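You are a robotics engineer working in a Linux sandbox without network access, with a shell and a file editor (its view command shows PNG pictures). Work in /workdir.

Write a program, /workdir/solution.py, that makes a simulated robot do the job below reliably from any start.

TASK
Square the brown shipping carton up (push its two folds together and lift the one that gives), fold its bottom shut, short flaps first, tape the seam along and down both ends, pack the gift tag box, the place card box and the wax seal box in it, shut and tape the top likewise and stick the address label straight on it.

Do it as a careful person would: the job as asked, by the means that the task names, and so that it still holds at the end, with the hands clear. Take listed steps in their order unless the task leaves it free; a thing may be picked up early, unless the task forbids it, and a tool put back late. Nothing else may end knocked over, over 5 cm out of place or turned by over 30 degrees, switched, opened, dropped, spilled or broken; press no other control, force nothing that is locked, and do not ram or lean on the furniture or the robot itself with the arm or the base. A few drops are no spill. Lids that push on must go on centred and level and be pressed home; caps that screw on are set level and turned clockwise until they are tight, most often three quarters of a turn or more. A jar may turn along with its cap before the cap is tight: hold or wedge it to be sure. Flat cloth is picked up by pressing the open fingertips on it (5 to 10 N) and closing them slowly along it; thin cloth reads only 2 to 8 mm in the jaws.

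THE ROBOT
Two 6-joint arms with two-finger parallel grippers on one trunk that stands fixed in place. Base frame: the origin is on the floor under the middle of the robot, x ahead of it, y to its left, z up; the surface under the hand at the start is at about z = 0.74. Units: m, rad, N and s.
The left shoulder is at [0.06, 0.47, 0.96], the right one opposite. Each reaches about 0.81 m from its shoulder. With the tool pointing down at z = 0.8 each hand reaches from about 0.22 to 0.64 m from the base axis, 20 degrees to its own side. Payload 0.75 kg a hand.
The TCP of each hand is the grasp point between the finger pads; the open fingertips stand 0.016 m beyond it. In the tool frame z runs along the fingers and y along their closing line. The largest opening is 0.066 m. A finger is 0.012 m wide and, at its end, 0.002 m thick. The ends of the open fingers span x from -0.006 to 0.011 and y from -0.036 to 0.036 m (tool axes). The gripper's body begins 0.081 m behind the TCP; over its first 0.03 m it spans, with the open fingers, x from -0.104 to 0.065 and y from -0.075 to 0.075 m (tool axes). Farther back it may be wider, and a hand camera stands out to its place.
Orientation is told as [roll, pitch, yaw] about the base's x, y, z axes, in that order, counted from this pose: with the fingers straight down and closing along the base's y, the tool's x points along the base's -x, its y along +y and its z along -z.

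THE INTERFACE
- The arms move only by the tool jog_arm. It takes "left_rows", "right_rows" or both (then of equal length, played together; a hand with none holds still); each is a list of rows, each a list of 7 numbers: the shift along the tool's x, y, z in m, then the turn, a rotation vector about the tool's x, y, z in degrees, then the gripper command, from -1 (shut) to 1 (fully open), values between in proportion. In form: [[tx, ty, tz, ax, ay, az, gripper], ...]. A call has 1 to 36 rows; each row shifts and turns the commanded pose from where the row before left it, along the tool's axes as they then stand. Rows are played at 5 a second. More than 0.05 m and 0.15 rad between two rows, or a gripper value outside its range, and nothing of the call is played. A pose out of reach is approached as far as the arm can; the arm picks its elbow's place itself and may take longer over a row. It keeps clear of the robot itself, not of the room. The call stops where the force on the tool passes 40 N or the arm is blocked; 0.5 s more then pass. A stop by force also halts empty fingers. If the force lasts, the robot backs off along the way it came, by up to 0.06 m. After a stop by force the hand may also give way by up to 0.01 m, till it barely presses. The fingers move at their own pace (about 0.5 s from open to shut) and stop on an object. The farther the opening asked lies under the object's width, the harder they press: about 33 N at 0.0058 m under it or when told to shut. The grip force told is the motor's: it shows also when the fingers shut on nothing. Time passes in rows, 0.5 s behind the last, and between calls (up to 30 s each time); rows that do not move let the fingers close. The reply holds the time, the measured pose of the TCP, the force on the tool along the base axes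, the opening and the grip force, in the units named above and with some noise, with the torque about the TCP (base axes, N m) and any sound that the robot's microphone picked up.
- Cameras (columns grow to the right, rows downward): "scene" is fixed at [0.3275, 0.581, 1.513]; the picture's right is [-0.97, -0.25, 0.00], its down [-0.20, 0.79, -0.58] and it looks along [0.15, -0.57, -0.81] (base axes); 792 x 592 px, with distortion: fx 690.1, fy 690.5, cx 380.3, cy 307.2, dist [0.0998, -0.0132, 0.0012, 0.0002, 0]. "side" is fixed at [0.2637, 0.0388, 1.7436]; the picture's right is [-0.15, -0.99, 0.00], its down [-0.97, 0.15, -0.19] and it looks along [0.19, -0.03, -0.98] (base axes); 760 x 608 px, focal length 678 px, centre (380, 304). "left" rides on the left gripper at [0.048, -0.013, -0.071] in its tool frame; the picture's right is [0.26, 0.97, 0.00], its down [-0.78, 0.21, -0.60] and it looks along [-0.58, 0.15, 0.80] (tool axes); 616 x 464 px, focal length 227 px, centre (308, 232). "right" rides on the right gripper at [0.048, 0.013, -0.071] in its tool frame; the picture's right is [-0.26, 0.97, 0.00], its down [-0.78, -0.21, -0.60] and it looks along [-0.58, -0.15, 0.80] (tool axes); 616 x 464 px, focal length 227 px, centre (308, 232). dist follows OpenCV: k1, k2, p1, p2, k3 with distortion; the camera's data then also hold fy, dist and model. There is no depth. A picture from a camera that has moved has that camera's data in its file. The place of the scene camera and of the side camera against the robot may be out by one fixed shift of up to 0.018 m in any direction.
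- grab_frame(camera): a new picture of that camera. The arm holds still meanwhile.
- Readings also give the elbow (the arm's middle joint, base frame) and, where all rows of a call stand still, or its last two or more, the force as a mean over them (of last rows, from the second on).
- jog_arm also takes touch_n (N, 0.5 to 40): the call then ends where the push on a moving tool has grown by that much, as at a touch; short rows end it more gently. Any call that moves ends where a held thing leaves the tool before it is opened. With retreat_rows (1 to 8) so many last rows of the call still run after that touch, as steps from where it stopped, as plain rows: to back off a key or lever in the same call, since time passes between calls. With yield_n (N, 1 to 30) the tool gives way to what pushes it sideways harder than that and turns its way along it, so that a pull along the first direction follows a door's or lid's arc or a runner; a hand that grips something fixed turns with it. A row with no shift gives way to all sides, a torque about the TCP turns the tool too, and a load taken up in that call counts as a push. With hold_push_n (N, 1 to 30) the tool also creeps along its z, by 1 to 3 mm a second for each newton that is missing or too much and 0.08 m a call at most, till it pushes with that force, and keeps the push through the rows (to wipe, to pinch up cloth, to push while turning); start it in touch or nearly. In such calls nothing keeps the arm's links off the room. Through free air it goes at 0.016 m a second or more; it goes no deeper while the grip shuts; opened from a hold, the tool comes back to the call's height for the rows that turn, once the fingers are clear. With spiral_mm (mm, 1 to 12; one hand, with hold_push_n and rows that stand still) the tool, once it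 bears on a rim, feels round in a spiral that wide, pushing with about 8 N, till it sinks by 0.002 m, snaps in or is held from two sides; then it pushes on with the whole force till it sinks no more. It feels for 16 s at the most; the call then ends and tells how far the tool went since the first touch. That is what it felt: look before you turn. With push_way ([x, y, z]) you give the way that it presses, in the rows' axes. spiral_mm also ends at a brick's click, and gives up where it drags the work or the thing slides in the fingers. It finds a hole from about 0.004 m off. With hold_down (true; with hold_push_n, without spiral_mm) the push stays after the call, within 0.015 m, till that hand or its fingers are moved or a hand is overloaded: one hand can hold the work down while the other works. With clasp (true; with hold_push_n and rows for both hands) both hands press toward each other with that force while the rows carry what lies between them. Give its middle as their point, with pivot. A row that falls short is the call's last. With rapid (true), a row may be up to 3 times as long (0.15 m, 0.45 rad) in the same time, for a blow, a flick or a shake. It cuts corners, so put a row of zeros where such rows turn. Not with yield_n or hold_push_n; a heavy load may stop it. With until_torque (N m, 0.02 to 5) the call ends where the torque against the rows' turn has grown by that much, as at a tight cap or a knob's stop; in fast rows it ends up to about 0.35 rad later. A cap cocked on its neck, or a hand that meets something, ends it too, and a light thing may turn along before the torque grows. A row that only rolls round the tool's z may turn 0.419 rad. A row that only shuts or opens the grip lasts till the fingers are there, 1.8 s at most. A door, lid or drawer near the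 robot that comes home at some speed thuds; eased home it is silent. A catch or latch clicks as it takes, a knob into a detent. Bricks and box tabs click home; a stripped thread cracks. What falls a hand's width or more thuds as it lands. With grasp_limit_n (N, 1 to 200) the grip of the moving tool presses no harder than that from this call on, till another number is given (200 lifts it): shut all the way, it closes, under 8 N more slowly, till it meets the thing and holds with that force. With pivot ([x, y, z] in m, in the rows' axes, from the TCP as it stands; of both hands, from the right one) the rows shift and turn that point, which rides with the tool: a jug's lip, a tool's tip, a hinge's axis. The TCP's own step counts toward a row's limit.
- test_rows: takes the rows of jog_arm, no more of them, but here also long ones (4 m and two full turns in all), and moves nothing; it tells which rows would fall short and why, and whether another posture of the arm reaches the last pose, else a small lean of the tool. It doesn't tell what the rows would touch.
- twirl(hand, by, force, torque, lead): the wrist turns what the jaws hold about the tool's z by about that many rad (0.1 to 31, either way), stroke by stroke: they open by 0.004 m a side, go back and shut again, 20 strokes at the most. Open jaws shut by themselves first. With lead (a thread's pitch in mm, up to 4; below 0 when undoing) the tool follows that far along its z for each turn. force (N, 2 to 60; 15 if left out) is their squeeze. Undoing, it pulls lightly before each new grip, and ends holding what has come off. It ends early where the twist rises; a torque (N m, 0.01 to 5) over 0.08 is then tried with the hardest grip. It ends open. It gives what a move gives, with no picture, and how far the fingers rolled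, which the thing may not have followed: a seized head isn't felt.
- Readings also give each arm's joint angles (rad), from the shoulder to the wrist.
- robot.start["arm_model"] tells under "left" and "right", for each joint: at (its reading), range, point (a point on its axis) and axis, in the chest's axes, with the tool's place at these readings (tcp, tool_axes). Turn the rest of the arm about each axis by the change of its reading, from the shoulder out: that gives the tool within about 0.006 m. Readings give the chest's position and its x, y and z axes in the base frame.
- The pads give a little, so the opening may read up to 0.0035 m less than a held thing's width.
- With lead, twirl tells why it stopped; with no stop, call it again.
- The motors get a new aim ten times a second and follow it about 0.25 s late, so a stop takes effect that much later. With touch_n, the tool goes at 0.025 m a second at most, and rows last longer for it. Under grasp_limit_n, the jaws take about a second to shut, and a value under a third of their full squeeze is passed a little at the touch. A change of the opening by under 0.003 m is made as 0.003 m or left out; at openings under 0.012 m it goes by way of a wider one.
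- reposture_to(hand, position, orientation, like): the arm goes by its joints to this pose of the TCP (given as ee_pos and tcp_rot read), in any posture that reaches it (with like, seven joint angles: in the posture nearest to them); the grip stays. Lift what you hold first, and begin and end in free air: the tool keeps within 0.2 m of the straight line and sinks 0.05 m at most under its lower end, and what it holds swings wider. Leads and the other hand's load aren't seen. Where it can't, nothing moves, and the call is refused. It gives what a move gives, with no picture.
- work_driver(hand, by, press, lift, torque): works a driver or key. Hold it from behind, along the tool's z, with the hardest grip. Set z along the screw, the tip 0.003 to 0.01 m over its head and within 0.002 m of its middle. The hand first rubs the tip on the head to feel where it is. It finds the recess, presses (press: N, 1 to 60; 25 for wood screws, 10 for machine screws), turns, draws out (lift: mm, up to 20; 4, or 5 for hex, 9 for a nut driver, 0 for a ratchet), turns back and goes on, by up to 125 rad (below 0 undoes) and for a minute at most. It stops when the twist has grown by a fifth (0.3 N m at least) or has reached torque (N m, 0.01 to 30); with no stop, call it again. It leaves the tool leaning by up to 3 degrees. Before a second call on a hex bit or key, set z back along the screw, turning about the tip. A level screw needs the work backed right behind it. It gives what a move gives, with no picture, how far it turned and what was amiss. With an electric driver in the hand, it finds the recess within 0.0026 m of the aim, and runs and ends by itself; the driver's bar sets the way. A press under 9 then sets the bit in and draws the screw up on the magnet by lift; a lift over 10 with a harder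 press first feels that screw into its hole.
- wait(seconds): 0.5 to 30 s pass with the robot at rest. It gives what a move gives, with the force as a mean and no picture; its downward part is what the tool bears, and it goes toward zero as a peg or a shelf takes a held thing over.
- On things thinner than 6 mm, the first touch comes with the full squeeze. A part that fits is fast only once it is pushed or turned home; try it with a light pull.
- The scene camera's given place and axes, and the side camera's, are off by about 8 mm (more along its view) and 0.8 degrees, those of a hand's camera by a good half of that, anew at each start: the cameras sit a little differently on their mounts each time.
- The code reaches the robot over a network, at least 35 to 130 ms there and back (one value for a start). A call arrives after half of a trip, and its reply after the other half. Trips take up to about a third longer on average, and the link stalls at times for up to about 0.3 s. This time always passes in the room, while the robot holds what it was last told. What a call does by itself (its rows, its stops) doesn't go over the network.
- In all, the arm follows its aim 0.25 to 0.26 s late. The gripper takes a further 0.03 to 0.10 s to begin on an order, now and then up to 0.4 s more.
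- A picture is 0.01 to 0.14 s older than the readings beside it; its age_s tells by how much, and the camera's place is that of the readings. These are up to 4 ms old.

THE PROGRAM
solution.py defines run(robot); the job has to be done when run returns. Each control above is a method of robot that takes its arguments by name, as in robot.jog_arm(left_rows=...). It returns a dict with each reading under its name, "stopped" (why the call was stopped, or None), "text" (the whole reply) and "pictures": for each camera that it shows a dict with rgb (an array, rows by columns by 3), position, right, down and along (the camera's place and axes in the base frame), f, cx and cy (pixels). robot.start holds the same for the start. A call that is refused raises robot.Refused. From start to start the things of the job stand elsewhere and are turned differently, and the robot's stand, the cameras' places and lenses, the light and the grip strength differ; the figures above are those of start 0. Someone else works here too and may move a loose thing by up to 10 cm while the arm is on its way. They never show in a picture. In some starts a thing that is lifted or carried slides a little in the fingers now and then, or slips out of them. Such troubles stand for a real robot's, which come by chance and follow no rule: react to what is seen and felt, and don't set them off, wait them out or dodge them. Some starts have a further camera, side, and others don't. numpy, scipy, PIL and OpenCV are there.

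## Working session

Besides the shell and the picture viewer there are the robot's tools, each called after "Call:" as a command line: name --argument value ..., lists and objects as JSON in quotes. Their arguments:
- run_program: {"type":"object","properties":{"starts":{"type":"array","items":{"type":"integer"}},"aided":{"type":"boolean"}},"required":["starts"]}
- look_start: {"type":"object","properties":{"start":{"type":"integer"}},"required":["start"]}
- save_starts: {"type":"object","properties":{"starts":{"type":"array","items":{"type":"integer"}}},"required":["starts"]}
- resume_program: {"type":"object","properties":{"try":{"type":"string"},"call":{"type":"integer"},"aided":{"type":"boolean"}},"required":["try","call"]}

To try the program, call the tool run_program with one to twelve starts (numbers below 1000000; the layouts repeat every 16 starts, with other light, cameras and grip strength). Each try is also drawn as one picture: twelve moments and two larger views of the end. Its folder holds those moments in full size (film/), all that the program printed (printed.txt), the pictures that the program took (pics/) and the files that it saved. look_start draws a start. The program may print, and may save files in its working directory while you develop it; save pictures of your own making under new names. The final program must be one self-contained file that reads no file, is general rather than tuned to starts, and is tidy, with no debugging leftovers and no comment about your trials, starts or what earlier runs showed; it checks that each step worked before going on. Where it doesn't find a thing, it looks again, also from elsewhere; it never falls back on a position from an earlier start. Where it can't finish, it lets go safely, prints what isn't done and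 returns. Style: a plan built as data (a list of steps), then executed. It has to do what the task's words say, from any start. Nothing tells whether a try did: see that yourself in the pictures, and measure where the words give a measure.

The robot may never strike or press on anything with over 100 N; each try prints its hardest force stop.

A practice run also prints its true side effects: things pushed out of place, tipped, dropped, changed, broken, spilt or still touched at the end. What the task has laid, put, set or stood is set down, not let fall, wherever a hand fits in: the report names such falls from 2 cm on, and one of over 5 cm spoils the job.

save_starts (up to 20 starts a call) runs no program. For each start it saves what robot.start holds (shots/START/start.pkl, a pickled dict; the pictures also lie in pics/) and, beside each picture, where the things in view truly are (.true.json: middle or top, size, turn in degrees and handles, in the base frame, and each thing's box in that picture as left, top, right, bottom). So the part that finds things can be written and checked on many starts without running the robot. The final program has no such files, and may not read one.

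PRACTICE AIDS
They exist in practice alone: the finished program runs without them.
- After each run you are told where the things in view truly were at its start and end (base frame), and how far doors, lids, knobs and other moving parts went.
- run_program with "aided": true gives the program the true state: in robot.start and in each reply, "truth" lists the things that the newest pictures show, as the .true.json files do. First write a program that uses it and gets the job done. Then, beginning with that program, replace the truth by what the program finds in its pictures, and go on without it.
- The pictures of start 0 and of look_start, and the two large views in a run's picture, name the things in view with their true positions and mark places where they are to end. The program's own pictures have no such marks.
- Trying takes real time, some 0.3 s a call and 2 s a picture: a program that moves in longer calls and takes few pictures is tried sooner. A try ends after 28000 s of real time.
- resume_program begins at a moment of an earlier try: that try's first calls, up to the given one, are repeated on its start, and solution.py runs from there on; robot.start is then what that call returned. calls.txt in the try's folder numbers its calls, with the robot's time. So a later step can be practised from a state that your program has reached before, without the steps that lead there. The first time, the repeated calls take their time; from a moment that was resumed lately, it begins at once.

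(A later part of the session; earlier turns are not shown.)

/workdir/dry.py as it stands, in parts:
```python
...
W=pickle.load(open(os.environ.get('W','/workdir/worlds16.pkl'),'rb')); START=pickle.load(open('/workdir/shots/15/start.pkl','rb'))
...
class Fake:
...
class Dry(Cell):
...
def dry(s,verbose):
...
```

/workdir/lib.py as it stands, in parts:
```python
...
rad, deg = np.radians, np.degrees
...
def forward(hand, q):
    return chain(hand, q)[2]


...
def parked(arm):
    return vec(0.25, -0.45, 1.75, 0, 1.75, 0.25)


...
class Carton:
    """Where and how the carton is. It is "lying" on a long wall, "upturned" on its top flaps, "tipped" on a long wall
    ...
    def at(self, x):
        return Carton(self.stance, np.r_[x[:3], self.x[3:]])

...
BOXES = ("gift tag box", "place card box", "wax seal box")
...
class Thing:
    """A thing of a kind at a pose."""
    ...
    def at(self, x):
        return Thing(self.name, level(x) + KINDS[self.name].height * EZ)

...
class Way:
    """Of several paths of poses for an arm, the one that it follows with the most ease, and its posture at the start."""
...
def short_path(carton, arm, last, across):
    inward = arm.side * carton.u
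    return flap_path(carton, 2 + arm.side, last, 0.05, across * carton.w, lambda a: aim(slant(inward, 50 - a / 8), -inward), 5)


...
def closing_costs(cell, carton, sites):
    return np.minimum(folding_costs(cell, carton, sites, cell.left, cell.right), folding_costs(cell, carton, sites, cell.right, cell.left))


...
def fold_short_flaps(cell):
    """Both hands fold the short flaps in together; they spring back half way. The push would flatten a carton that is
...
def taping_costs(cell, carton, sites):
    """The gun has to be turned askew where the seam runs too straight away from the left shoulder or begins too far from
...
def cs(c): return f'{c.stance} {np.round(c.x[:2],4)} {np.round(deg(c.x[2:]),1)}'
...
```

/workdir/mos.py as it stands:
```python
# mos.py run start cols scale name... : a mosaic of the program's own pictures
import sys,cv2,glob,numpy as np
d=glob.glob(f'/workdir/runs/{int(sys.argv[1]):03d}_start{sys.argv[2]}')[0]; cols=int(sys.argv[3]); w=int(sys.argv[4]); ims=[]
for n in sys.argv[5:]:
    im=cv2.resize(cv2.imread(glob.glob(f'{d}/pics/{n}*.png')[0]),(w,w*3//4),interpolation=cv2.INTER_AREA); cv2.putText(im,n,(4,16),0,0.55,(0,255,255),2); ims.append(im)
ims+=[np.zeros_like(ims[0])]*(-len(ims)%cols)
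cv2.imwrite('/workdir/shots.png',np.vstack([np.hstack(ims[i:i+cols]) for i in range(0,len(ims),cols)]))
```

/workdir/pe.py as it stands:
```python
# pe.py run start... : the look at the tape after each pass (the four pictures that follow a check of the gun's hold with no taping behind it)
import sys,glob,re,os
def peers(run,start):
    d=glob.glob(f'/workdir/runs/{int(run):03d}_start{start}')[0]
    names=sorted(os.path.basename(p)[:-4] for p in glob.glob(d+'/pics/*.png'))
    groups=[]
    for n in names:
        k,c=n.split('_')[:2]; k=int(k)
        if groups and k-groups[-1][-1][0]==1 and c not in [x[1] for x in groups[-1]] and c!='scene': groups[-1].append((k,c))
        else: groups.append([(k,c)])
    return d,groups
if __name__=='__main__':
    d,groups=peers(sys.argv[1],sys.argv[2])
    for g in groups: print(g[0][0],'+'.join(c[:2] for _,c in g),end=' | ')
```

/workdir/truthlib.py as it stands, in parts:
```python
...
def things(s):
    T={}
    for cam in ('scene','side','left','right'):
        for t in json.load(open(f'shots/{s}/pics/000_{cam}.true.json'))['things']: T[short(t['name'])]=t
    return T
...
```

```bash
cd /workdir; python3 pe.py 111 244 | tail -20; ls runs/111_start244/pics | tail -40; python3 mos.py 111 244 3 640 540_le 551_le 555_sc 557_le 568_sc 570_le; tail -50 runs/111_start244/calls.txt | cut -c1-200
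```

```text
0 le | 0 ri | 0 sc | 0 si | 3 sc+si | 6 le | 8 le | 11 le | 13 le | 16 le | 19 ri | 22 ri | 24 ri | 27 ri | 29 ri | 32 sc+si | 35 le+ri | 41 sc+si+le+ri | 50 sc+si+le+ri | 58 sc+si+le+ri | 69 sc+si+le+ri | 80 sc+si+le+ri | 88 sc+si+le+ri | 101 sc+si+le+ri | 109 sc+si+le+ri | 120 sc+si+le+ri | 128 sc+si+le+ri | 136 sc+si+le+ri | 144 sc+si+le+ri | 151 sc+si+le+ri | 160 sc+si+le+ri | 167 sc+si+le+ri | 201 sc+si+le+ri | 208 sc+si+le+ri | 219 sc+si+ri | 226 sc+si+le+ri | 231 sc+si+le+ri | 254 sc+si+ri | 268 sc+si+le+ri | 278 sc+si+le+ri | 290 sc+si+le+ri | 297 sc+si+le+ri | 307 sc+si+le+ri | 314 sc+si+le+ri | 323 sc+si+ri | 329 sc+si+le+ri | 338 ri | 343 sc+si+le+ri | 352 sc+si+ri | 358 sc+si+le+ri | 367 ri | 372 sc+si+le+ri | 382 ri | 387 sc+si+le+ri | 396 sc+si+ri | 402 sc+si+le+ri | 411 ri | 418 sc+si+le+ri | 428 sc+si+le+ri | 435 sc+si+le+ri | 467 sc+si+le+ri | 474 sc+si+le+ri | 484 sc+si+ri | 491 sc+si+le+ri | 496 sc+si+le+ri | 518 sc+si+ri | 531 sc+si+le+ri | 538 sc+si+le+ri | 549 sc+si+le | 555 sc+si+le+ri | 568 sc+si+le+ri | 573 sc+si+le+ri | 578 sc+si+le+ri | 583 sc+si+le+ri | 588 sc+si+le+ri | 593 sc+si+le+ri | 598 sc+si+le+ri | 603 sc+si+le+ri | 608 sc+si+le+ri | 613 sc+si+le+ri | 618 sc+si+le+ri | 623 sc+si+le+ri | 603_scene.json
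603_scene.png
604_side.json
604_side.png
605_left.json
605_left.png
606_right.json
606_right.png
608_scene.json
608_scene.png
609_side.json
609_side.png
610_left.json
610_left.png
611_right.json
611_right.png
613_scene.json
613_scene.png
614_side.json
614_side.png
615_left.json
615_left.png
616_right.json
616_right.png
618_scene.json
618_scene.png
619_side.json
619_side.png
620_left.json
620_left.png
621_right.json
621_right.png
623_scene.json
623_scene.png
624_side.json
624_side.png
625_left.json
625_left.png
626_right.json
626_right.png
549 852.1 s grab_frame
550 852.3 s grab_frame
551 852.5 s grab_frame
552 852.6 s grab_frame
553 854.8 s jog_arm
554 855.0 s grab_frame
555 855.1 s grab_frame
556 855.3 s grab_frame
557 855.5 s grab_frame
558 857.7 s jog_arm
559 857.8 s grab_frame
560 858.0 s grab_frame
561 858.2 s grab_frame
562 858.4 s grab_frame
563 860.7 s jog_arm
564 860.9 s grab_frame
565 861.0 s grab_frame
566 861.2 s grab_frame
567 861.4 s grab_frame
568 863.6 s jog_arm
569 863.7 s grab_frame
570 863.9 s grab_frame
571 864.1 s grab_frame
572 864.2 s grab_frame
573 866.4 s jog_arm
574 866.5 s grab_frame
575 866.7 s grab_frame
576 866.9 s grab_frame
577 867.1 s grab_frame
578 869.4 s jog_arm
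579 869.5 s grab_frame
580 869.7 s grab_frame
581 869.9 s grab_frame
582 870.0 s grab_frame
583 872.2 s jog_arm
584 872.4 s grab_frame
585 872.5 s grab_frame
586 872.7 s grab_frame
587 872.9 s grab_frame
588 875.1 s jog_arm
589 875.3 s grab_frame
590 875.5 s grab_frame
591 875.6 s grab_frame
592 875.8 s grab_frame
593 878.1 s jog_arm
594 878.3 s grab_frame
595 878.5 s grab_frame
596 878.6 s grab_frame
597 878.9 s grab_frame
598 881.9 s jog_arm
```

View /workdir/shots.png

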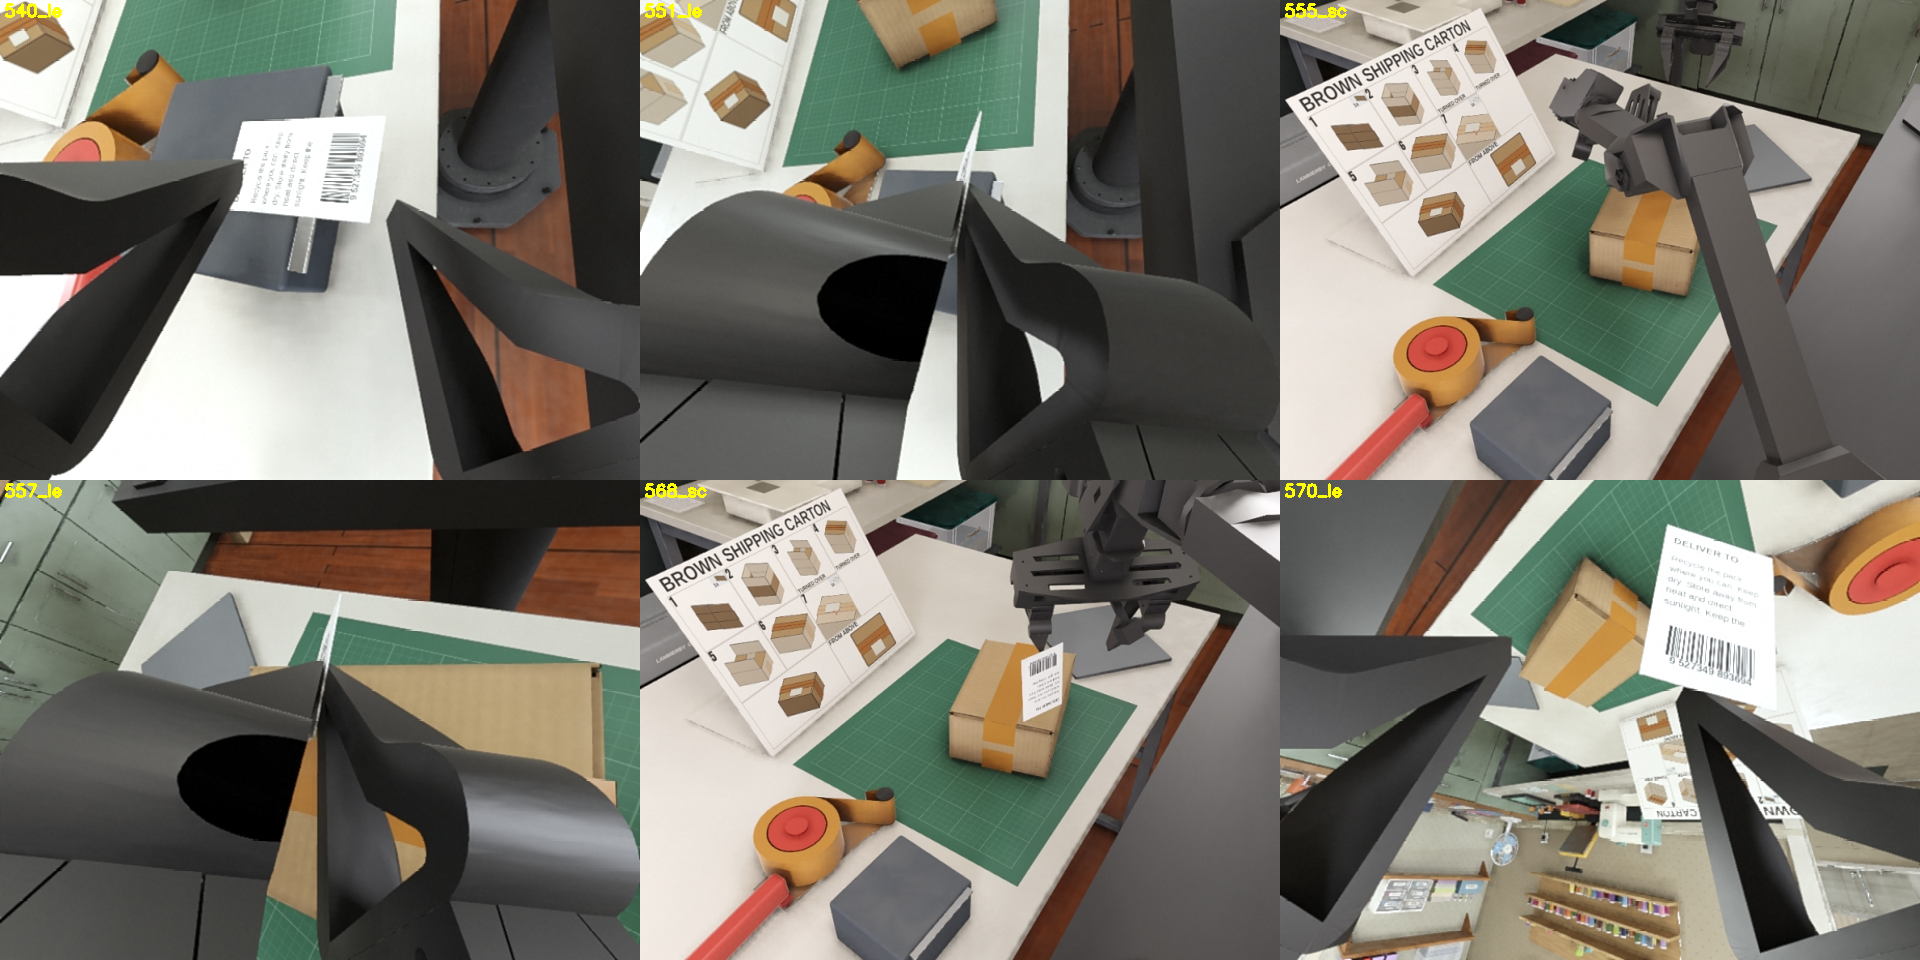

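```bash
cd /workdir; ls runs/111_start244 runs/111_start244/film; sed -n 505,550p runs/111_start244/calls.txt; cat runs/111_start244/printed.txt; ls runs/111_start244/pics | sed -n '/^5[3-6]/p' | grep png | tr '\n' ' '; cat runs/111_start244/pics/557_left.json | head -c 1200
```

```text
runs/111_start244:
calls.txt
film
film.png
pics
printed.txt
solution.py

runs/111_start244/film:
00_0s.png
01_84s.png
02_192s.png
03_357s.png
04_465s.png
05_560s.png
06_707s.png
07_788s.png
08_846s.png
09_858s.png
10_870s.png
11_882s.png
505 788.5 s grab_frame
506 792.2 s jog_arm
507 793.2 s jog_arm
508 794.1 s jog_arm
509 794.2 s grab_frame
510 794.4 s grab_frame
511 794.6 s grab_frame
512 794.7 s grab_frame
513 797.1 s jog_arm
514 798.4 s jog_arm
515 799.7 s jog_arm
516 801.1 s jog_arm
517 802.4 s jog_arm
518 803.9 s jog_arm
519 806.7 s jog_arm
520 806.9 s grab_frame
521 807.0 s grab_frame
522 807.2 s grab_frame
523 811.0 s jog_arm
524 812.3 s jog_arm
525 813.1 s jog_arm
526 813.3 s grab_frame
527 813.4 s grab_frame
528 813.7 s grab_frame
529 813.8 s grab_frame
530 818.8 s jog_arm
531 821.5 s jog_arm
532 822.6 s jog_arm
533 823.4 s jog_arm
534 827.3 s jog_arm
535 829.5 s jog_arm
536 832.8 s jog_arm
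537 838.9 s jog_arm
538 846.0 s jog_arm
539 846.2 s grab_frame
540 846.4 s grab_frame
541 846.5 s grab_frame
542 846.7 s grab_frame
543 848.9 s jog_arm
544 849.1 s grab_frame
545 849.3 s grab_frame
546 849.5 s grab_frame
547 849.6 s grab_frame
548 852.0 s jog_arm
549 852.1 s grab_frame
550 852.3 s grab_frame
Trying to see that the label lies straight: the label is not seen to lie straight on the top
Trying to see that the label lies straight: the label is not seen to lie straight on the top
Trying to see that the label lies straight: the label is not seen to lie straight on the top
Trying to see that the label lies straight: the label is not seen to lie straight on the top
Not done: see that the label lies straight.
```

```bash
cd /workdir; cat src/d_models.py | sed -n 1,345p; cat src/e_shapes.py
```

```text
# ---------------------------------------------------------------- colours

def is_card(f):
    return (f[..., 1] < -0.05) & (f[..., 1] > -0.33) & (f[..., 2] > 0.08) & (f[..., 2] - f[..., 1] > 0.2)


def is_tape(f):
    return (f[..., 2] > 0.42) & (f[..., 1] < -0.12) & (f[..., 2] > -1.25 * f[..., 1])


def is_carton(f):
    return is_card(f) | is_tape(f)


def is_red(f):
    return (f[..., 1] < -0.33) & (f[..., 2] < -0.4 * f[..., 1]) & (f[..., 2] > -0.08)


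def is_amber(f):
    return (f[..., 1] < -0.15) & (f[..., 2] > 0.28) & (f[..., 2] > -1.1 * f[..., 1])


def is_dark(f):
    return (f[..., 0] < -0.45) & (np.abs(f[..., 1]) < 0.13) & (f[..., 2] < 0.08) & (f[..., 2] > -0.3)


def is_white(f):
    return (f[..., 0] > -0.3) & (np.abs(f[..., 1]) < 0.1) & (np.abs(f[..., 2]) < 0.12)


def tint(f, hue):
    """How strongly a colour shows that hue: about 1 on it, 0 on grey and on other hues."""
    along, across = f[..., 1:] @ hue / (hue @ hue), f[..., 1:] @ (hue[::-1] * (1, -1)) / (hue @ hue)
    return np.maximum(0, along - 2 * np.maximum(0, np.abs(across) - 0.12 * along))


def red_edge(inner, outer):
    return is_red(inner) & ~is_red(outer)


def amber_edge(inner, outer):
    return is_amber(inner) & (outer[..., 2] - outer[..., 1] < 0.6 * (inner[..., 2] - inner[..., 1]))


def card_edge(inner, outer):
    return is_carton(inner) & ((outer[..., 2] - outer[..., 1] < 0.16) | ((outer[..., 1] < -0.36) & ~is_tape(outer)))


def dark_edge(inner, outer):
    return is_dark(inner) & ((outer[..., 0] - inner[..., 0] > 0.4) | (np.abs(outer[..., 1]) > 0.2))


def white_edge(inner, outer):
    return is_white(inner) & ((inner[..., 0] - outer[..., 0] > 0.35) | (norm(outer[..., 1:] - inner[..., 1:], axis=-1) > 0.15))


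# ---------------------------------------------------------------- fitting models to pictures

CORNERS = np.array([[x, y, z] for x in (-1, 1) for y in (-1, 1) for z in (-1, 1)], float)
NEAR, WIDE = (0.01, 0.005, 0.003), (0.02, 0.01, 0.005, 0.003)       # how far edges are sought, round by round


def span(x, y, z):
    """The block, a pose and half sizes, between so much and so much on each axis."""
    low, high = np.array([x, y, z], float).T
    return Pose((low + high) / 2), (high - low) / 2


def placed(pose, blocks):
    return [(pose @ p, half) for p, half in blocks]


def corners(blocks):
    return [pose(CORNERS * half) for pose, half in blocks]


def surface(blocks, step):
    """Points spread over the middle planes of flat blocks."""
    def spread(half):
        return np.linspace(-half + 0.003, half - 0.003, max(2, round(2 * half / step)))

    return np.vstack([pose(table_grid(spread(half[0]), spread(half[1]), 0).reshape(-1, 3)) for pose, half in blocks])


def drum(radius, *heights):
    """The corners of a disc or a cylinder about the z axis."""
    return np.array([radius * heading(a) + z * EZ for z in heights for a in np.arange(0, 2 * np.pi, np.pi / 16)])


def level(x):
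    """The frame on the table at x[:2], turned by x[2]."""
    return Pose(vec(x[0], x[1], TABLE), rot(x[2] * EZ))


def outline(view, solids, step):
    """Points on the outline that convex solids show together. Each lies between two of their corners, counted through
    all solids: returns these, how far between them, and the place and the outward normal in the picture."""
    mask, ends, parts, first = view.hidden.copy(), [np.zeros((0, 2), int)], [np.zeros(0)], 0
    for solid in solids:
        if view.depth(solid).min() > 0.005:
            hull = view.cover(solid, mask)
            hull = np.r_[hull, hull[0]]
            way = np.r_[0, np.cumsum(norm(np.diff(solid[hull], axis=0), axis=1))]
            edge, part = np.divmod(np.interp(np.arange(step / 2, way[-1], step), way, np.arange(len(hull))), 1)
            ends.append(first + np.column_stack([hull[edge.astype(int)], hull[edge.astype(int) + 1]]))
            parts.append(part)
        first += len(solid)
    ends, parts, points = np.vstack(ends), np.concatenate(parts)[:, None], np.vstack(solids)
    a, b = points[ends[:, 0]], points[ends[:, 1]]
    uv = view.project(a + parts * (b - a))
    along = view.project(a + (parts + 0.01) * (b - a)) - uv
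    n = along[:, ::-1] * (1, -1) / (norm(along, axis=1, keepdims=True) + 1e-12)
    free = view.inside(uv, 4) & (view.sample(uv + 2 * n, mask) + view.sample(uv + 4 * n, mask) + view.sample(uv - 3 * n, view.hidden) == 0)
    return ends[free], parts[free], uv[free], n[free]


def edge_marks(view, uv, n, reach, gate):
    """Which of these edge points are found in the picture, and where. gate(inner, outer) tells an edge by its colours."""
    d, f, seen = view.profile(uv, n, reach + 2.5, view.stack)
    seen &= view.sample(uv[:, None] + d[None, :, None] * n[:, None], view.hidden) == 0
    good = gate(f[:, :-10, :3], f[:, 10:, :3]) & seen[:, :-10] & seen[:, 10:]
    slope = norm(f[:, 6:-4, 3:] - f[:, 4:-6, 3:], axis=-1)
    off, height = peak(d[5:-5], slope * good / (1 + (d[5:-5] / (1.5 * reach)) ** 2))
    return height > 4, uv + off[:, None] * n


def fit_outline(views, model, x0, spread, reaches, step):
    """Fits model(x), a list of (gate, convex solids), to the views. Returns x and the share of its outline that was found."""
    x, spread, marks = np.array(x0, float), np.asarray(spread) + 1e-6, []

    def misses(x):
        points = [np.vstack(solids) for _, solids in model(x)]
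        return np.concatenate([((view.project(points[k][ends[:, 0]] * (1 - parts) + points[k][ends[:, 1]] * parts) - uv) * n).sum(1) / px
                               for view, k, ends, parts, uv, n, px in marks])

    for reach in reaches:
        marks, offered = [], 8
        for k, (gate, solids) in enumerate(model(x)):
            for view in views:
                ends, parts, uv, n = outline(view, solids, step)
                if len(ends):
                    px = float(np.clip(round(reach * view.f[0] / np.median(view.depth(np.vstack(solids)[ends[:, 0]]))), 2, 30))
                    found, uv = edge_marks(view, uv, n, px, gate)
                    marks.append((view, k, ends[found], parts[found], uv[found], n[found], max(0.6, px / 5)))
                    offered += len(ends)
        if sum(len(mark[2]) for mark in marks) < 8:
            return np.array(x0, float), 0.0
        x = x0 + least_squares(lambda y: np.r_[0.6 * soften(misses(x0 + y * spread)), y], (x - x0) / spread, max_nfev=15).x * spread
    return x, np.sum(np.abs(misses(x)) < 1.5) / offered


def agreement(views, test, points):
    """For each point, the mean over the views of: 1 where its colour passes the test, 0 where it is unseen, else -0.3."""
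    total = 0
    for view in views:
        if test not in view.maps:
            view.maps[test] = cv2.GaussianBlur(np.float32((1.3 * test(view.stack[..., :3]) - 0.3) * (view.hidden == 0)), (0, 0), 1.5)
        uv = view.project(points)
        total = total + view.sample(uv, view.maps[test]) * view.inside(uv) * (view.depth(points) > 0.02)
    return total / len(views)


def coverage(views, test, solids):
    """By how many square metres the colours that pass the test outweigh the others where the solids show."""
    total = 0.0
    for view in views:
        shown = view.behind(solids).hidden > view.hidden
        total += (2.0 * test(view.stack[shown][:, :3]) - 1).sum() * (view.depth(np.vstack(solids)).mean() / view.f[0]) ** 2
    return total


def search(views, patches, places, yaws):
    """For each yaw, the score and the place and yaw near it at which patches, [(colour test, points)], fall best on their colours."""
    def best(places, yaw):
        scores = np.mean([agreement(views, test, places[:, None] + points @ rot(yaw * EZ).T).mean(1) for test, points in patches], 0)
        return scores.max(), np.r_[places[scores.argmax(), :2], yaw]

    for score, x in sorted((best(places, yaw) for yaw in yaws), key=lambda found: -found[0])[:6]:
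        for size in (1, 0.5, 0.25):
            shifts = np.arange(-2, 3) * 0.008 * size
            near = table_grid(x[0] + shifts, x[1] + shifts, TABLE).reshape(-1, 3)
            score, x = max((best(near, x[2] + k * rad(6) * size) for k in (0, -1, 1)), key=lambda found: found[0])
        yield score, x


def find(views, guesses, places):
    """Looks for a thing, in any of the guessed states, at these places. Returns the best fit and its support."""
    found = [(score, guess.at(x)) for guess in guesses for score, x in search(views, guess.patches(), places, guess.yaws)]
    return max((thing.fitted(views, WIDE) for _, thing in sorted(found, key=lambda f: -f[0])[:6]), key=lambda fit: fit[1])


# ---------------------------------------------------------------- the carton

LENGTH, WIDTH, HEIGHT, CARD, FLAP = 0.21, 0.15, 0.091, 0.0035, 0.076
END, SQUARE = LENGTH / 2 + CARD, np.pi / 2


def carton_blocks(pose, shear, flaps):
    """The carton's walls and flaps. Its frame lies in the middle of the first wall's inner face: x toward the second
    wall, y along the creases, z into the carton. shear is 90 degrees when square; flaps[end][wall] is 0 for a flap in
    line with its wall and 90 degrees for a shut one."""
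    side = WIDTH * vec(np.cos(shear), 0, np.sin(shear))
    creases = [-LENGTH / 2 * EX, LENGTH / 2 * EX, LENGTH / 2 * EX + side, -LENGTH / 2 * EX + side]
    blocks = []
    for k in range(4):
        a, b = creases[k], creases[(k + 1) % 4]
        x = unit(b - a)
        z = vec(-x[2], 0, x[0])
        wall = pose @ Pose((a + b) / 2 - CARD / 2 * z, np.column_stack([x, EY, z]))
        wide, high = (LENGTH / 2, HEIGHT / 2) if k % 2 == 0 else (WIDTH / 2, HEIGHT / 2 - 0.004)
        blocks.append((wall, vec(wide, high, CARD / 2)))
        for end, sign in enumerate((-1, 1)):
            flap = wall @ Pose(sign * high * EY, rot(sign * flaps[end][k] * EX)) @ Pose(sign * FLAP / 2 * EY)
            blocks.append((flap, vec(wide - (0.002 if k % 2 == 0 else 0.005), FLAP / 2, CARD / 2)))
    return blocks


class Carton:
    """Where and how the carton is. It is "lying" on a long wall, "upturned" on its top flaps, "tipped" on a long wall
    with its bottom shut, or "upright". x holds its place, the heading of its length, its shear and the angles of the four
    flaps that are toward the robot or up: lower or near, right, upper or far, and left."""
    name, yaws = "carton", rad(np.arange(-130, -29, 20))

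    def __init__(self, stance, x):
        self.stance, self.x = stance, np.r_[x, np.zeros(8 - len(x))]
        self.shear, self.flaps = self.x[3], self.x[4:]
        self.level = level(self.x)                      # on the table, under the lower wall's or the carton's middle
        self.u, self.w = self.level.R[:, 0], self.level.R[:, 1]
        rim = HEIGHT + (FLAP if stance == "upturned" else CARD / 2)
        self.top = self.level.p + (rim + CARD / 2) * EZ
        if stance in ("lying", "tipped"):
            self.pose = self.level + CARD * EZ
        else:
            half = WIDTH / 2 * vec(np.cos(self.shear), np.sin(self.shear), 0)
            self.pose = self.level @ Pose((rim - HEIGHT / 2) * EZ - half, rot(-SQUARE * EX))

    def at(self, x):
        return Carton(self.stance, np.r_[x[:3], self.x[3:]])

    def sheared(self, degrees):
        return Carton(self.stance, np.r_[self.x[:3], rad(degrees), self.flaps])

    def folded(self, *degrees):
        return Carton(self.stance, np.r_[self.x[:4], rad(degrees)])

    def blocks(self):
        return carton_blocks(self.pose, self.shear, [self.flaps, [SQUARE * (self.stance in ("tipped", "upright"))] * 4])

    def patches(self):
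        return [(is_carton, self.level.inv()(surface(self.blocks(), 0.04)))]

    def feet(self):
        """The points on its near side that have to be over the table."""
        return self.level([(k * 0.07, {"lying": -0.125, "tipped": -0.09}.get(self.stance, -0.06), 0) for k in (-1, 1)])

    def hinge(self, k):
        """Standing: the frame in the middle of a flap's crease, with x into the carton and z up."""
        wall, half = self.blocks()[3 * k]
        return Pose(wall(-half[1] * EY), aim(EZ, wall.R[:, 2]))

    def fitted(self, views, reaches=NEAR):
        """The carton near this one whose outline fits the views best, and how much of its outline was found."""
        loose = np.where(self.flaps > rad(80), 0.01, np.where(self.flaps > rad(20), 0.2, 0.06))
        x, support = fit_outline(views, lambda x: [(card_edge, corners(Carton(self.stance, x).blocks()))], self.x,
                                 np.r_[0.01, 0.01, 0.1, 0.1 if self.shear > rad(8) else 0.02, loose], reaches, 0.008)
        return Carton(self.stance, x), support


# ---------------------------------------------------------------- the other things

class Kind:
    """A rigid thing's parts with the gates of their edges, its patches of colour, its blocks, how high its frame lies and
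    how surely so, the turns at which it is sought, its width in the fingers and its mass."""

    def __init__(self, parts=(), patches=(), blocks=(), height=0.0, loose=0.001, yaws=range(-180, 180, 20), width=0.0, mass=0.0):
        self.parts, self.patches, self.blocks, self.height, self.loose = parts, patches, list(blocks), height, loose
        self.yaws, self.width, self.mass = rad(yaws), width, mass


def box_kind(size, hue):
    def is_tinted(f):
        return tint(f, vec(*hue)) > 0.4

    def tinted_edge(inner, outer):
        return tint(inner, vec(*hue)) > 0.2 + 1.5 * tint(outer, vec(*hue))

    block = (Pose(), vec(*size) / 2)
    filling = np.vstack([surface([(Pose(z * EZ), block[1] - 0.003)], 0.012) for z in (-0.008, 0.008)])
    return Kind([(tinted_edge, corners([block]))], [(is_tinted, filling)], [block], size[2] / 2 + 0.005, 0.004,
                range(-90, 90, 30), size[0] - 0.002, 0.05)


# The gun's frame lies in the middle of its roll, with x toward its nose, y away from its roller and z up as it lies.
ROLLER, ROLLER_RADIUS = vec(0.104, -0.06, 0), 0.0125
HANDLE = span((-0.186, -0.059), (-0.0375, -0.0178), (-0.0135, 0.0135))
HANDLE_PIECES = [(HANDLE[0] + k * HANDLE[1] * EX, HANDLE[1] / (5, 1, 1)) for k in (-0.8, -0.4, 0, 0.4, 0.8)]
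GUN = Kind([(red_edge, [drum(0.038, 0.0255)]), (red_edge, corners(HANDLE_PIECES)), (amber_edge, [drum(0.0538, -0.0255, 0.0255)])],
           [(is_red, drum(0.022, 0.0255)[::4]), (is_red, surface([HANDLE], 0.016))],
           [(Pose(R=rot(rad(a) * EZ)), vec(0.05, 0.021, 0.029)) for a in range(0, 180, 45)]
           + [HANDLE, (Pose((0.025, -0.032, 0), rot(rad(-7.3) * EZ)), vec(0.08, 0.02, 0.029)), (Pose(ROLLER), vec(0.012, 0.012, 0.029))],
           0.029, width=0.021, mass=0.4)

# The feeder's frame lies on the table, with y from the label's free end toward the feeder's back.
HOUSING, SHEET = span((-0.0595, 0.0595), (-0.049, 0.058), (0, 0.074)), span((-0.025, 0.025), (-0.083, -0.007), (0.0754, 0.0756))
FEEDER = Kind([(dark_edge, corners([HOUSING])), (white_edge, corners([SHEET]))],
              [(is_dark, np.array([(x, y, 0.074) for x in (-0.042, 0, 0.042) for y in (-0.03, 0.008, 0.04) if x or y > 0])),
               (is_white, surface([span((-0.018, 0.018), (-0.046, -0.012), (0.0755, 0.0755))], 0.012))], [HOUSING, SHEET])
NOTHING = Kind()
BOXES = ("gift tag box", "place card box", "wax seal box")
KINDS = {"tape gun": GUN, "label feeder": FEEDER, "board": Kind(blocks=[span((-0.11, 0.11), (-0.11, 0.11), (0, 0.008))]),
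         "label": Kind([(white_edge, corners([(Pose(), SHEET[1])]))]),
         "gift tag box": box_kind((0.05, 0.085, 0.032), (-0.25, -0.13)), "place card box": box_kind((0.054, 0.1, 0.03), (0.35, -0.41)),
         "wax seal box": box_kind((0.045, 0.06, 0.036), (0.45, 0.5))}


class Thing:
    """A thing of a kind at a pose."""

    def __init__(self, name, pose=Pose()):
        self.name, self.pose = name, pose
        self.x = np.r_[pose.p[:2], np.arctan2(pose.R[1, 0], pose.R[0, 0])]
        self.level, self.yaws = level(self.x), self.x[2] + KINDS[name].yaws

    def at(self, x):
        return Thing(self.name, level(x) + KINDS[self.name].height * EZ)

    def blocks(self):
        return placed(self.pose, KINDS[self.name].blocks)

    def patches(self):
        return [(test, points + KINDS[self.name].height * EZ) for test, points in KINDS[self.name].patches]

    def fitted(self, views, reaches=NEAR, spread=None, pivot=np.zeros(3)):
        """The thing near this one whose outline fits the views best, and how much of its outline was found."""
        def moved(x):
            return self.pose @ Pose(x[:3] + pivot, rot(x[3:])) @ Pose(-pivot)

        kind = KINDS[self.name]
        x, support = fit_outline(views, lambda x: [(gate, [moved(x)(solid) for solid in solids]) for gate, solids in kind.parts],
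                                 np.zeros(6), (0.01, 0.01, kind.loose, 0, 0, 0.2) if spread is None else spread, reaches, 0.005)
        return Thing(self.name, moved(x)), support
# ---------------------------------------------------------------- the shapes of the arms

BODY = [span((-0.2, 0.18), (-0.6, 0.6), (0.5, 0.83))] + [span((-0.1, 0.165), (y - 0.06, y + 0.06), (0.8, 0.89)) for y in (-0.47, 0.47)]


def hand_blocks(opening):
    fingers = [span(x, sorted((k * opening / 2, k * (opening / 2 + thick))), z) for k in (-1, 1) for x, thick, z in (
        ((-0.002, 0.009), 0.003, (0.008, 0.016)), ((-0.007, 0.014), 0.009, (-0.006, 0.008)),
        ((-0.015, 0.021), 0.017, (-0.026, -0.006)), ((-0.027, 0.033), 0.028, (-0.07, -0.026)))]
    return fingers + [span((-0.03, 0.045), (-0.075, 0.075), (-0.1, -0.07)), span((0.035, 0.062), (-0.025, 0.025), (-0.09, -0.068)),
                      span((-0.105, -0.03), (-0.022, 0.022), (-0.14, -0.095)), span((-0.035, 0.035), (-0.04, 0.04), (-0.225, -0.1))]


def hand_points():
    """Points on the outside of the hand. The fingers taper, so only the rear corners of their blocks count."""
    solids = corners(hand_blocks(0.02))
    return np.vstack([TIP] + [solid[::2] for solid in solids[:8]] + solids[8:] + [(a[::2] + a[1::2]) / 2 for a in solids[8:]])


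def arm_blocks(arm, q):
    """The hand with what it holds, the forearm and the upper arm at these joint readings."""
    points, axes, tcp = chain(arm.hand, q + arm.error[:6])
    links = [(Pose((a + b) / 2, aim(b - a, axes[1])), vec(0.032, 0.03, norm(b - a) / 2)) for a, b in (points[2:4], points[1:3])]
    return placed(Pose(arm.error[6:9]), placed(tcp, hand_blocks(0.034 + 0.032 * arm.grip) + arm.held) + links)


def clearance(some, others):
    """A lower bound on the distance between two lists of blocks; below 0 where they overlap."""
    (pa, Ra, ha), (pb, Rb, hb) = ((np.array([p.p for p, _ in blocks]), np.array([p.R.T for p, _ in blocks]),
                                   np.array([half for _, half in blocks])) for blocks in (some, others))
    Ra, Rb = np.broadcast_arrays(Ra[:, None], Rb[None])
    crossed = np.cross(Ra[:, :, :, None], Rb[:, :, None]).reshape(*Ra.shape[:2], 9, 3)
    length = norm(crossed, axis=-1, keepdims=True)
    axes = np.concatenate([Ra, Rb, np.where(length > 1e-3, crossed / (length + 1e-12), EZ)], 2)
    reach = ((np.abs(axes @ Ra.swapaxes(2, 3)) * ha[:, None, None]).sum(-1)
             + (np.abs(axes @ Rb.swapaxes(2, 3)) * hb[None, :, None]).sum(-1))
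    return (np.abs((axes * (pb[None] - pa[:, None])[:, :, None]).sum(-1)) - reach).max(-1).min()
```

```bash
cd /workdir; python3 - <<'E'
import cv2,numpy as np
d='runs/111_start244/pics/'
a=cv2.imread(d+'568_scene.png'); print(a.shape)
s=cv2.imread(d+'569_side.png'); s2=cv2.imread(d+'556_side.png'); r=cv2.imread(d+'558_right.png'); r2=cv2.imread(d+'571_right.png')
def f(im,box,w=640): 
    x0,y0,x1,y1=box; return cv2.resize(im[y0:y1,x0:x1],(w,480),interpolation=cv2.INTER_CUBIC)
top=np.hstack([f(a,(350,120,620,322)),cv2.resize(s2,(640,480)),cv2.resize(s,(640,480))])
bot=np.hstack([cv2.resize(r,(640,480)),cv2.resize(r2,(640,480)),cv2.resize(cv2.imread('runs/111_start244/film/08_846s.png'),(640,480))])
cv2.imwrite('shots.png',np.vstack([top,bot]))
E
cat e107.py
```

```text
(592, 792, 3)
RESUME=(106,106,231)
def main(cell):
    trace_on()
    for a in cell.arms.values(): cell.sync(a,a.q)
    cell.locate(cell.carton); tcarton('before')
    g=globals()['bring']
    def b(*a): r=g(*a); tcarton('brought'); return r
    globals()['bring']=b
    runplan(cell,5,6,3); tcarton('end')
```

View /workdir/shots.png

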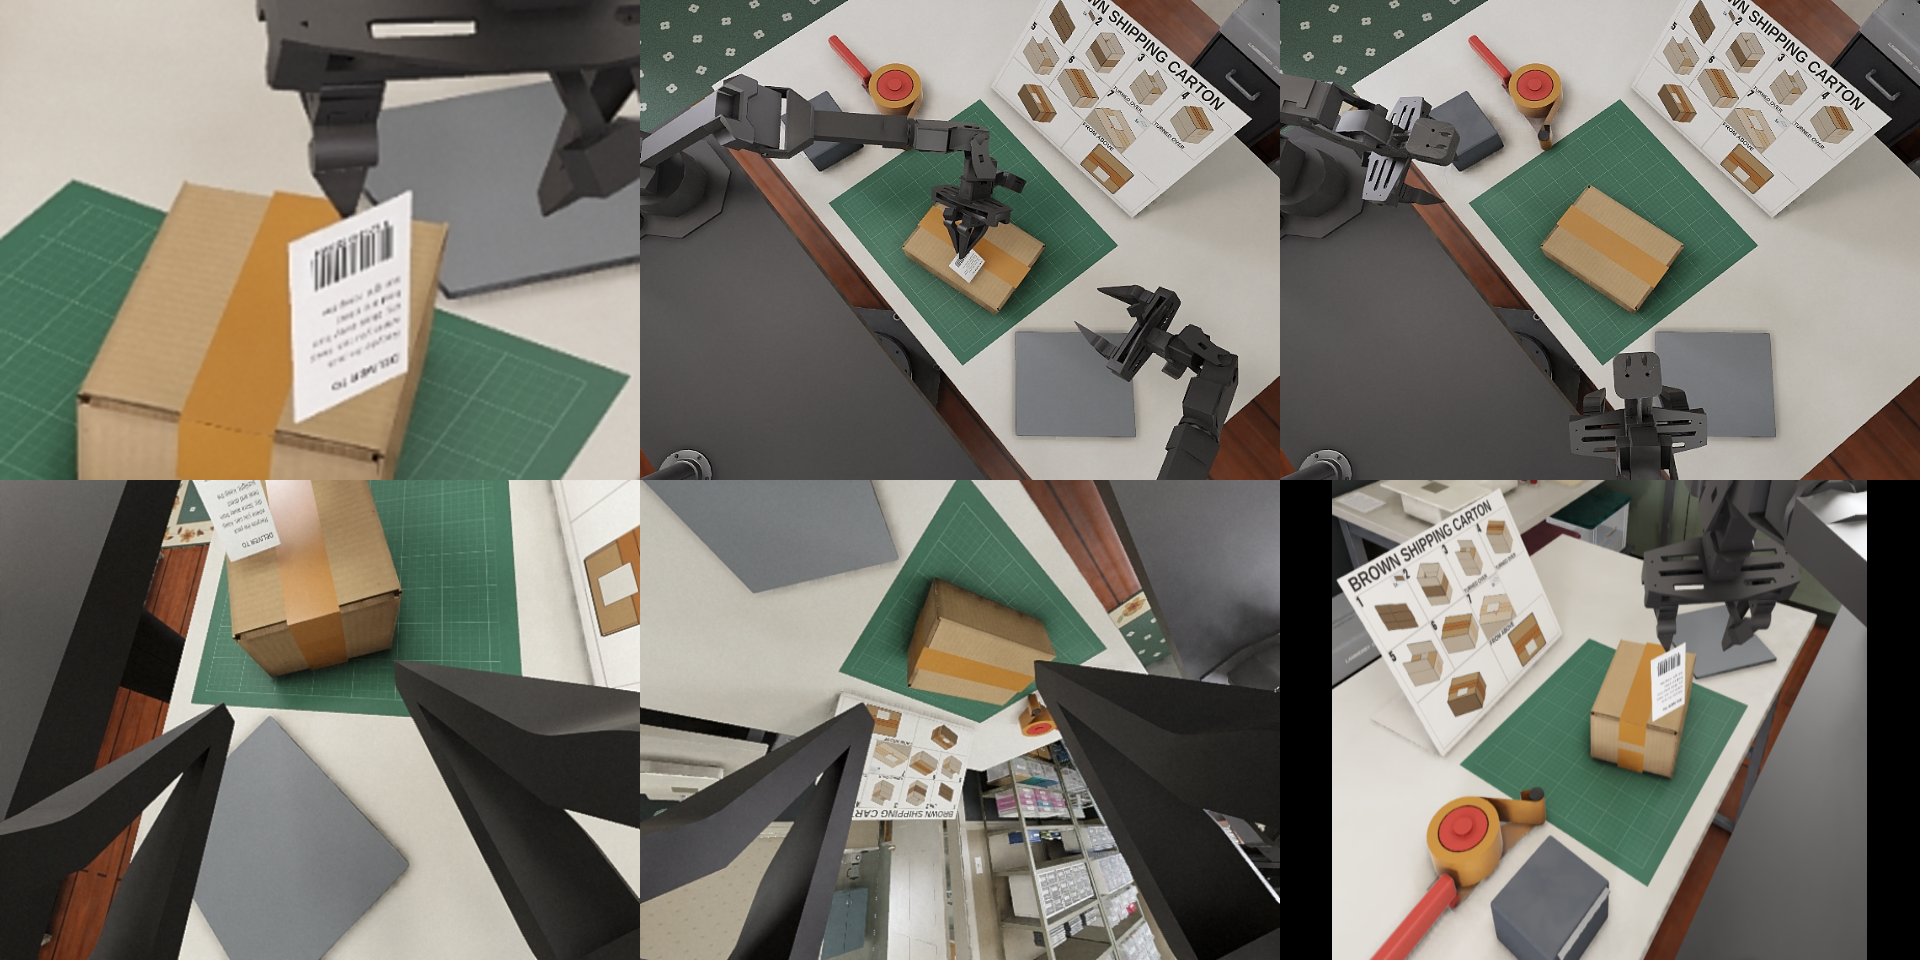

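```bash
cd /workdir; cat src/[a-y]_*.py src/z_dev.py > lib.py; cat > t241.py <<'E'
from dry import *
import dry as D, traceback
def mk(s,x,stance='upturned',shear=90):
    w=W[s]; robot=Fake(); robot.width=0; cell=robot.cell=CELL[0]=Dry(robot); cell.mat=w['mat']; cell.pics=0; cell.target=None
    for a in cell.arms.values(): a.aim=a.q=parked(a); a.command=forward(a.hand,a.aim)
    cell.things={n:Thing(n).at(v) for n,v in w.items() if n not in('mat','carton')}
    b=np.array([w[n] for n in BOXES]); cell.things['board']=Thing('board').at(np.r_[b[:,:2].mean(0),b[0,2]])
    cell.things['carton']=Carton(stance,np.r_[x[:2],rad(x[2]),rad(shear)]); cell.low={}; cell.who={}; cell.tags=[]
    return cell
if __name__=='__main__':
    print({k:np.round(v,3) for k,v in W[1].items()})
    print(D.dry(1,False))
    for x in ((0.469,0.112,-90),(0.472,0.110,-91),(0.48,0.115,-90),(0.46,0.105,-90),(0.475,0.125,-90)):
        cell=mk(1,np.array(x)); c=cell.carton
        print(x,'cost',closing_costs(cell,c,c.x[None,:3]),taping_costs(cell,c,c.x[None,:3]))
        print('  short',[(round(w.ease,2)) for w in (Way(arm,[short_path(c,arm,100,0)]) for arm in (cell.left,cell.right))])
        try: fold_short_flaps(cell); print('  ok',cell.tags,cs(cell.carton),cell.low['q3r'])
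        except Trouble as e: print('  ',e,'<'.join(f'{f.name}:{f.lineno}' for f in traceback.extract_tb(sys.exc_info()[2])[:0:-1][:4]))
E
python3 t241.py; python3 mos.py 111 241 2 800 126_sc 127_si; ls runs/111_start241/pics | tail -60 | grep png | tr '\n' ' '
```

```text
{'mat': array([0.608, 0.136, 0.74 ]), 'tape gun': array([ 0.683,  0.45 , -1.577]), 'label feeder': array([ 0.485,  0.484, -1.326]), 'gift tag box': array([ 0.631, -0.34 ,  2.688]), 'place card box': array([ 0.506, -0.267,  2.688]), 'wax seal box': array([ 0.603, -0.231,  2.688]), 'carton': array([ 0.535,  0.196, -1.815,  0.035,  0.   ,  0.   ,  0.   ,  0.   ])}
#1 t=757 p=212 cpu=18 2:lift_fold(0.51,0.14,-90)+slide  | 3:bend_squar(0.53,0.07,-90)+slide  | 4:roll_up(0.46,0.11,-90)  | 5:fold_short(0.44,0.07,-90)+slide q3r=27[ approach:1438] | 6:fold_long_(0.46,0.04,-75)+slide  | 7:tape_seam(0.46,0.04,-75)+d0.59a27k1.8 H(0.035, 10)q3=68r13+P0:0.28+P0:0.29 -askew=-18[ gl:2119] | 9:roll_up(0.47,-0.02,-60)  | 10:pack q3r=40[ approach:1785] | 11:pack q3r=40[ approach:1716] | 12:part_boxes q3r=39[ approach:1785] | 13:pack q3r=39[ approach:1785] | 14:fold_short(0.46,0.07,-95)+slide q3r=39[ approach:1438] | 15:fold_long_(0.47,0.05,-70)+slide  | 16:tape_seam(0.47,0.05,-70)+d0.58a24k1.3 H(0.035, 10)q3=68r16+P0:0.28+P0:0.28 
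(0.469, 0.112, -90) cost [0.7927] [174.7745]
  short [np.float64(0.29), np.float64(0.27)]
   the work is out of reach begin:1169<begin:27<approach:1177<approach:25
(0.472, 0.11, -91) cost [0.6302] [191.9146]
  short [np.float64(0.29), np.float64(0.28)]
  ok [] upturned [0.472 0.11 ] [-91.  90.   0.  57.   0.  57.] 45.126641289590395
(0.48, 0.115, -90) cost [2.4071] [192.9628]
  short [np.float64(0.29), np.float64(0.19)]
   the work is out of reach begin:1169<begin:27<approach:1177<approach:25
(0.46, 0.105, -90) cost [0.0662] [153.8665]
  short [np.float64(0.29), np.float64(0.29)]
  ok [] upturned [0.46  0.105] [-90.  90.   0.  57.   0.  57.] 50.89692259010955
(0.475, 0.125, -90) cost [2.8761] [204.331]
  short [np.float64(0.29), np.float64(0.16)]
   the work is out of reach begin:1169<begin:27<approach:1177<approach:25
106_left.png 107_right.png 112_scene.png 113_side.png 114_left.png 115_right.png 125_scene.png 126_side.png 127_left.png 128_right.png 133_scene.png 134_side.png 135_left.png 136_right.png 146_scene.png 147_side.png 148_left.png 149_right.png 151_scene.png 152_side.png 153_left.png 154_right.png 156_scene.png 157_side.png 158_left.png 159_right.png 161_scene.png 162_side.png 163_left.png 164_right.png Traceback (most recent call last):
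  File "/workdir/mos.py", line 5, in <module>
    im=cv2.resize(cv2.imread(glob.glob(f'{d}/pics/{n}*.png')[0]),(w,w*3//4),interpolation=cv2.INTER_AREA); cv2.putText(im,n,(4,16),0,0.55,(0,255,255),2); ims.append(im)
                             ~~~~~~~~~~~~~~~~~~~~~~~~~~~~~~~^^^
IndexError: list index out of range
```

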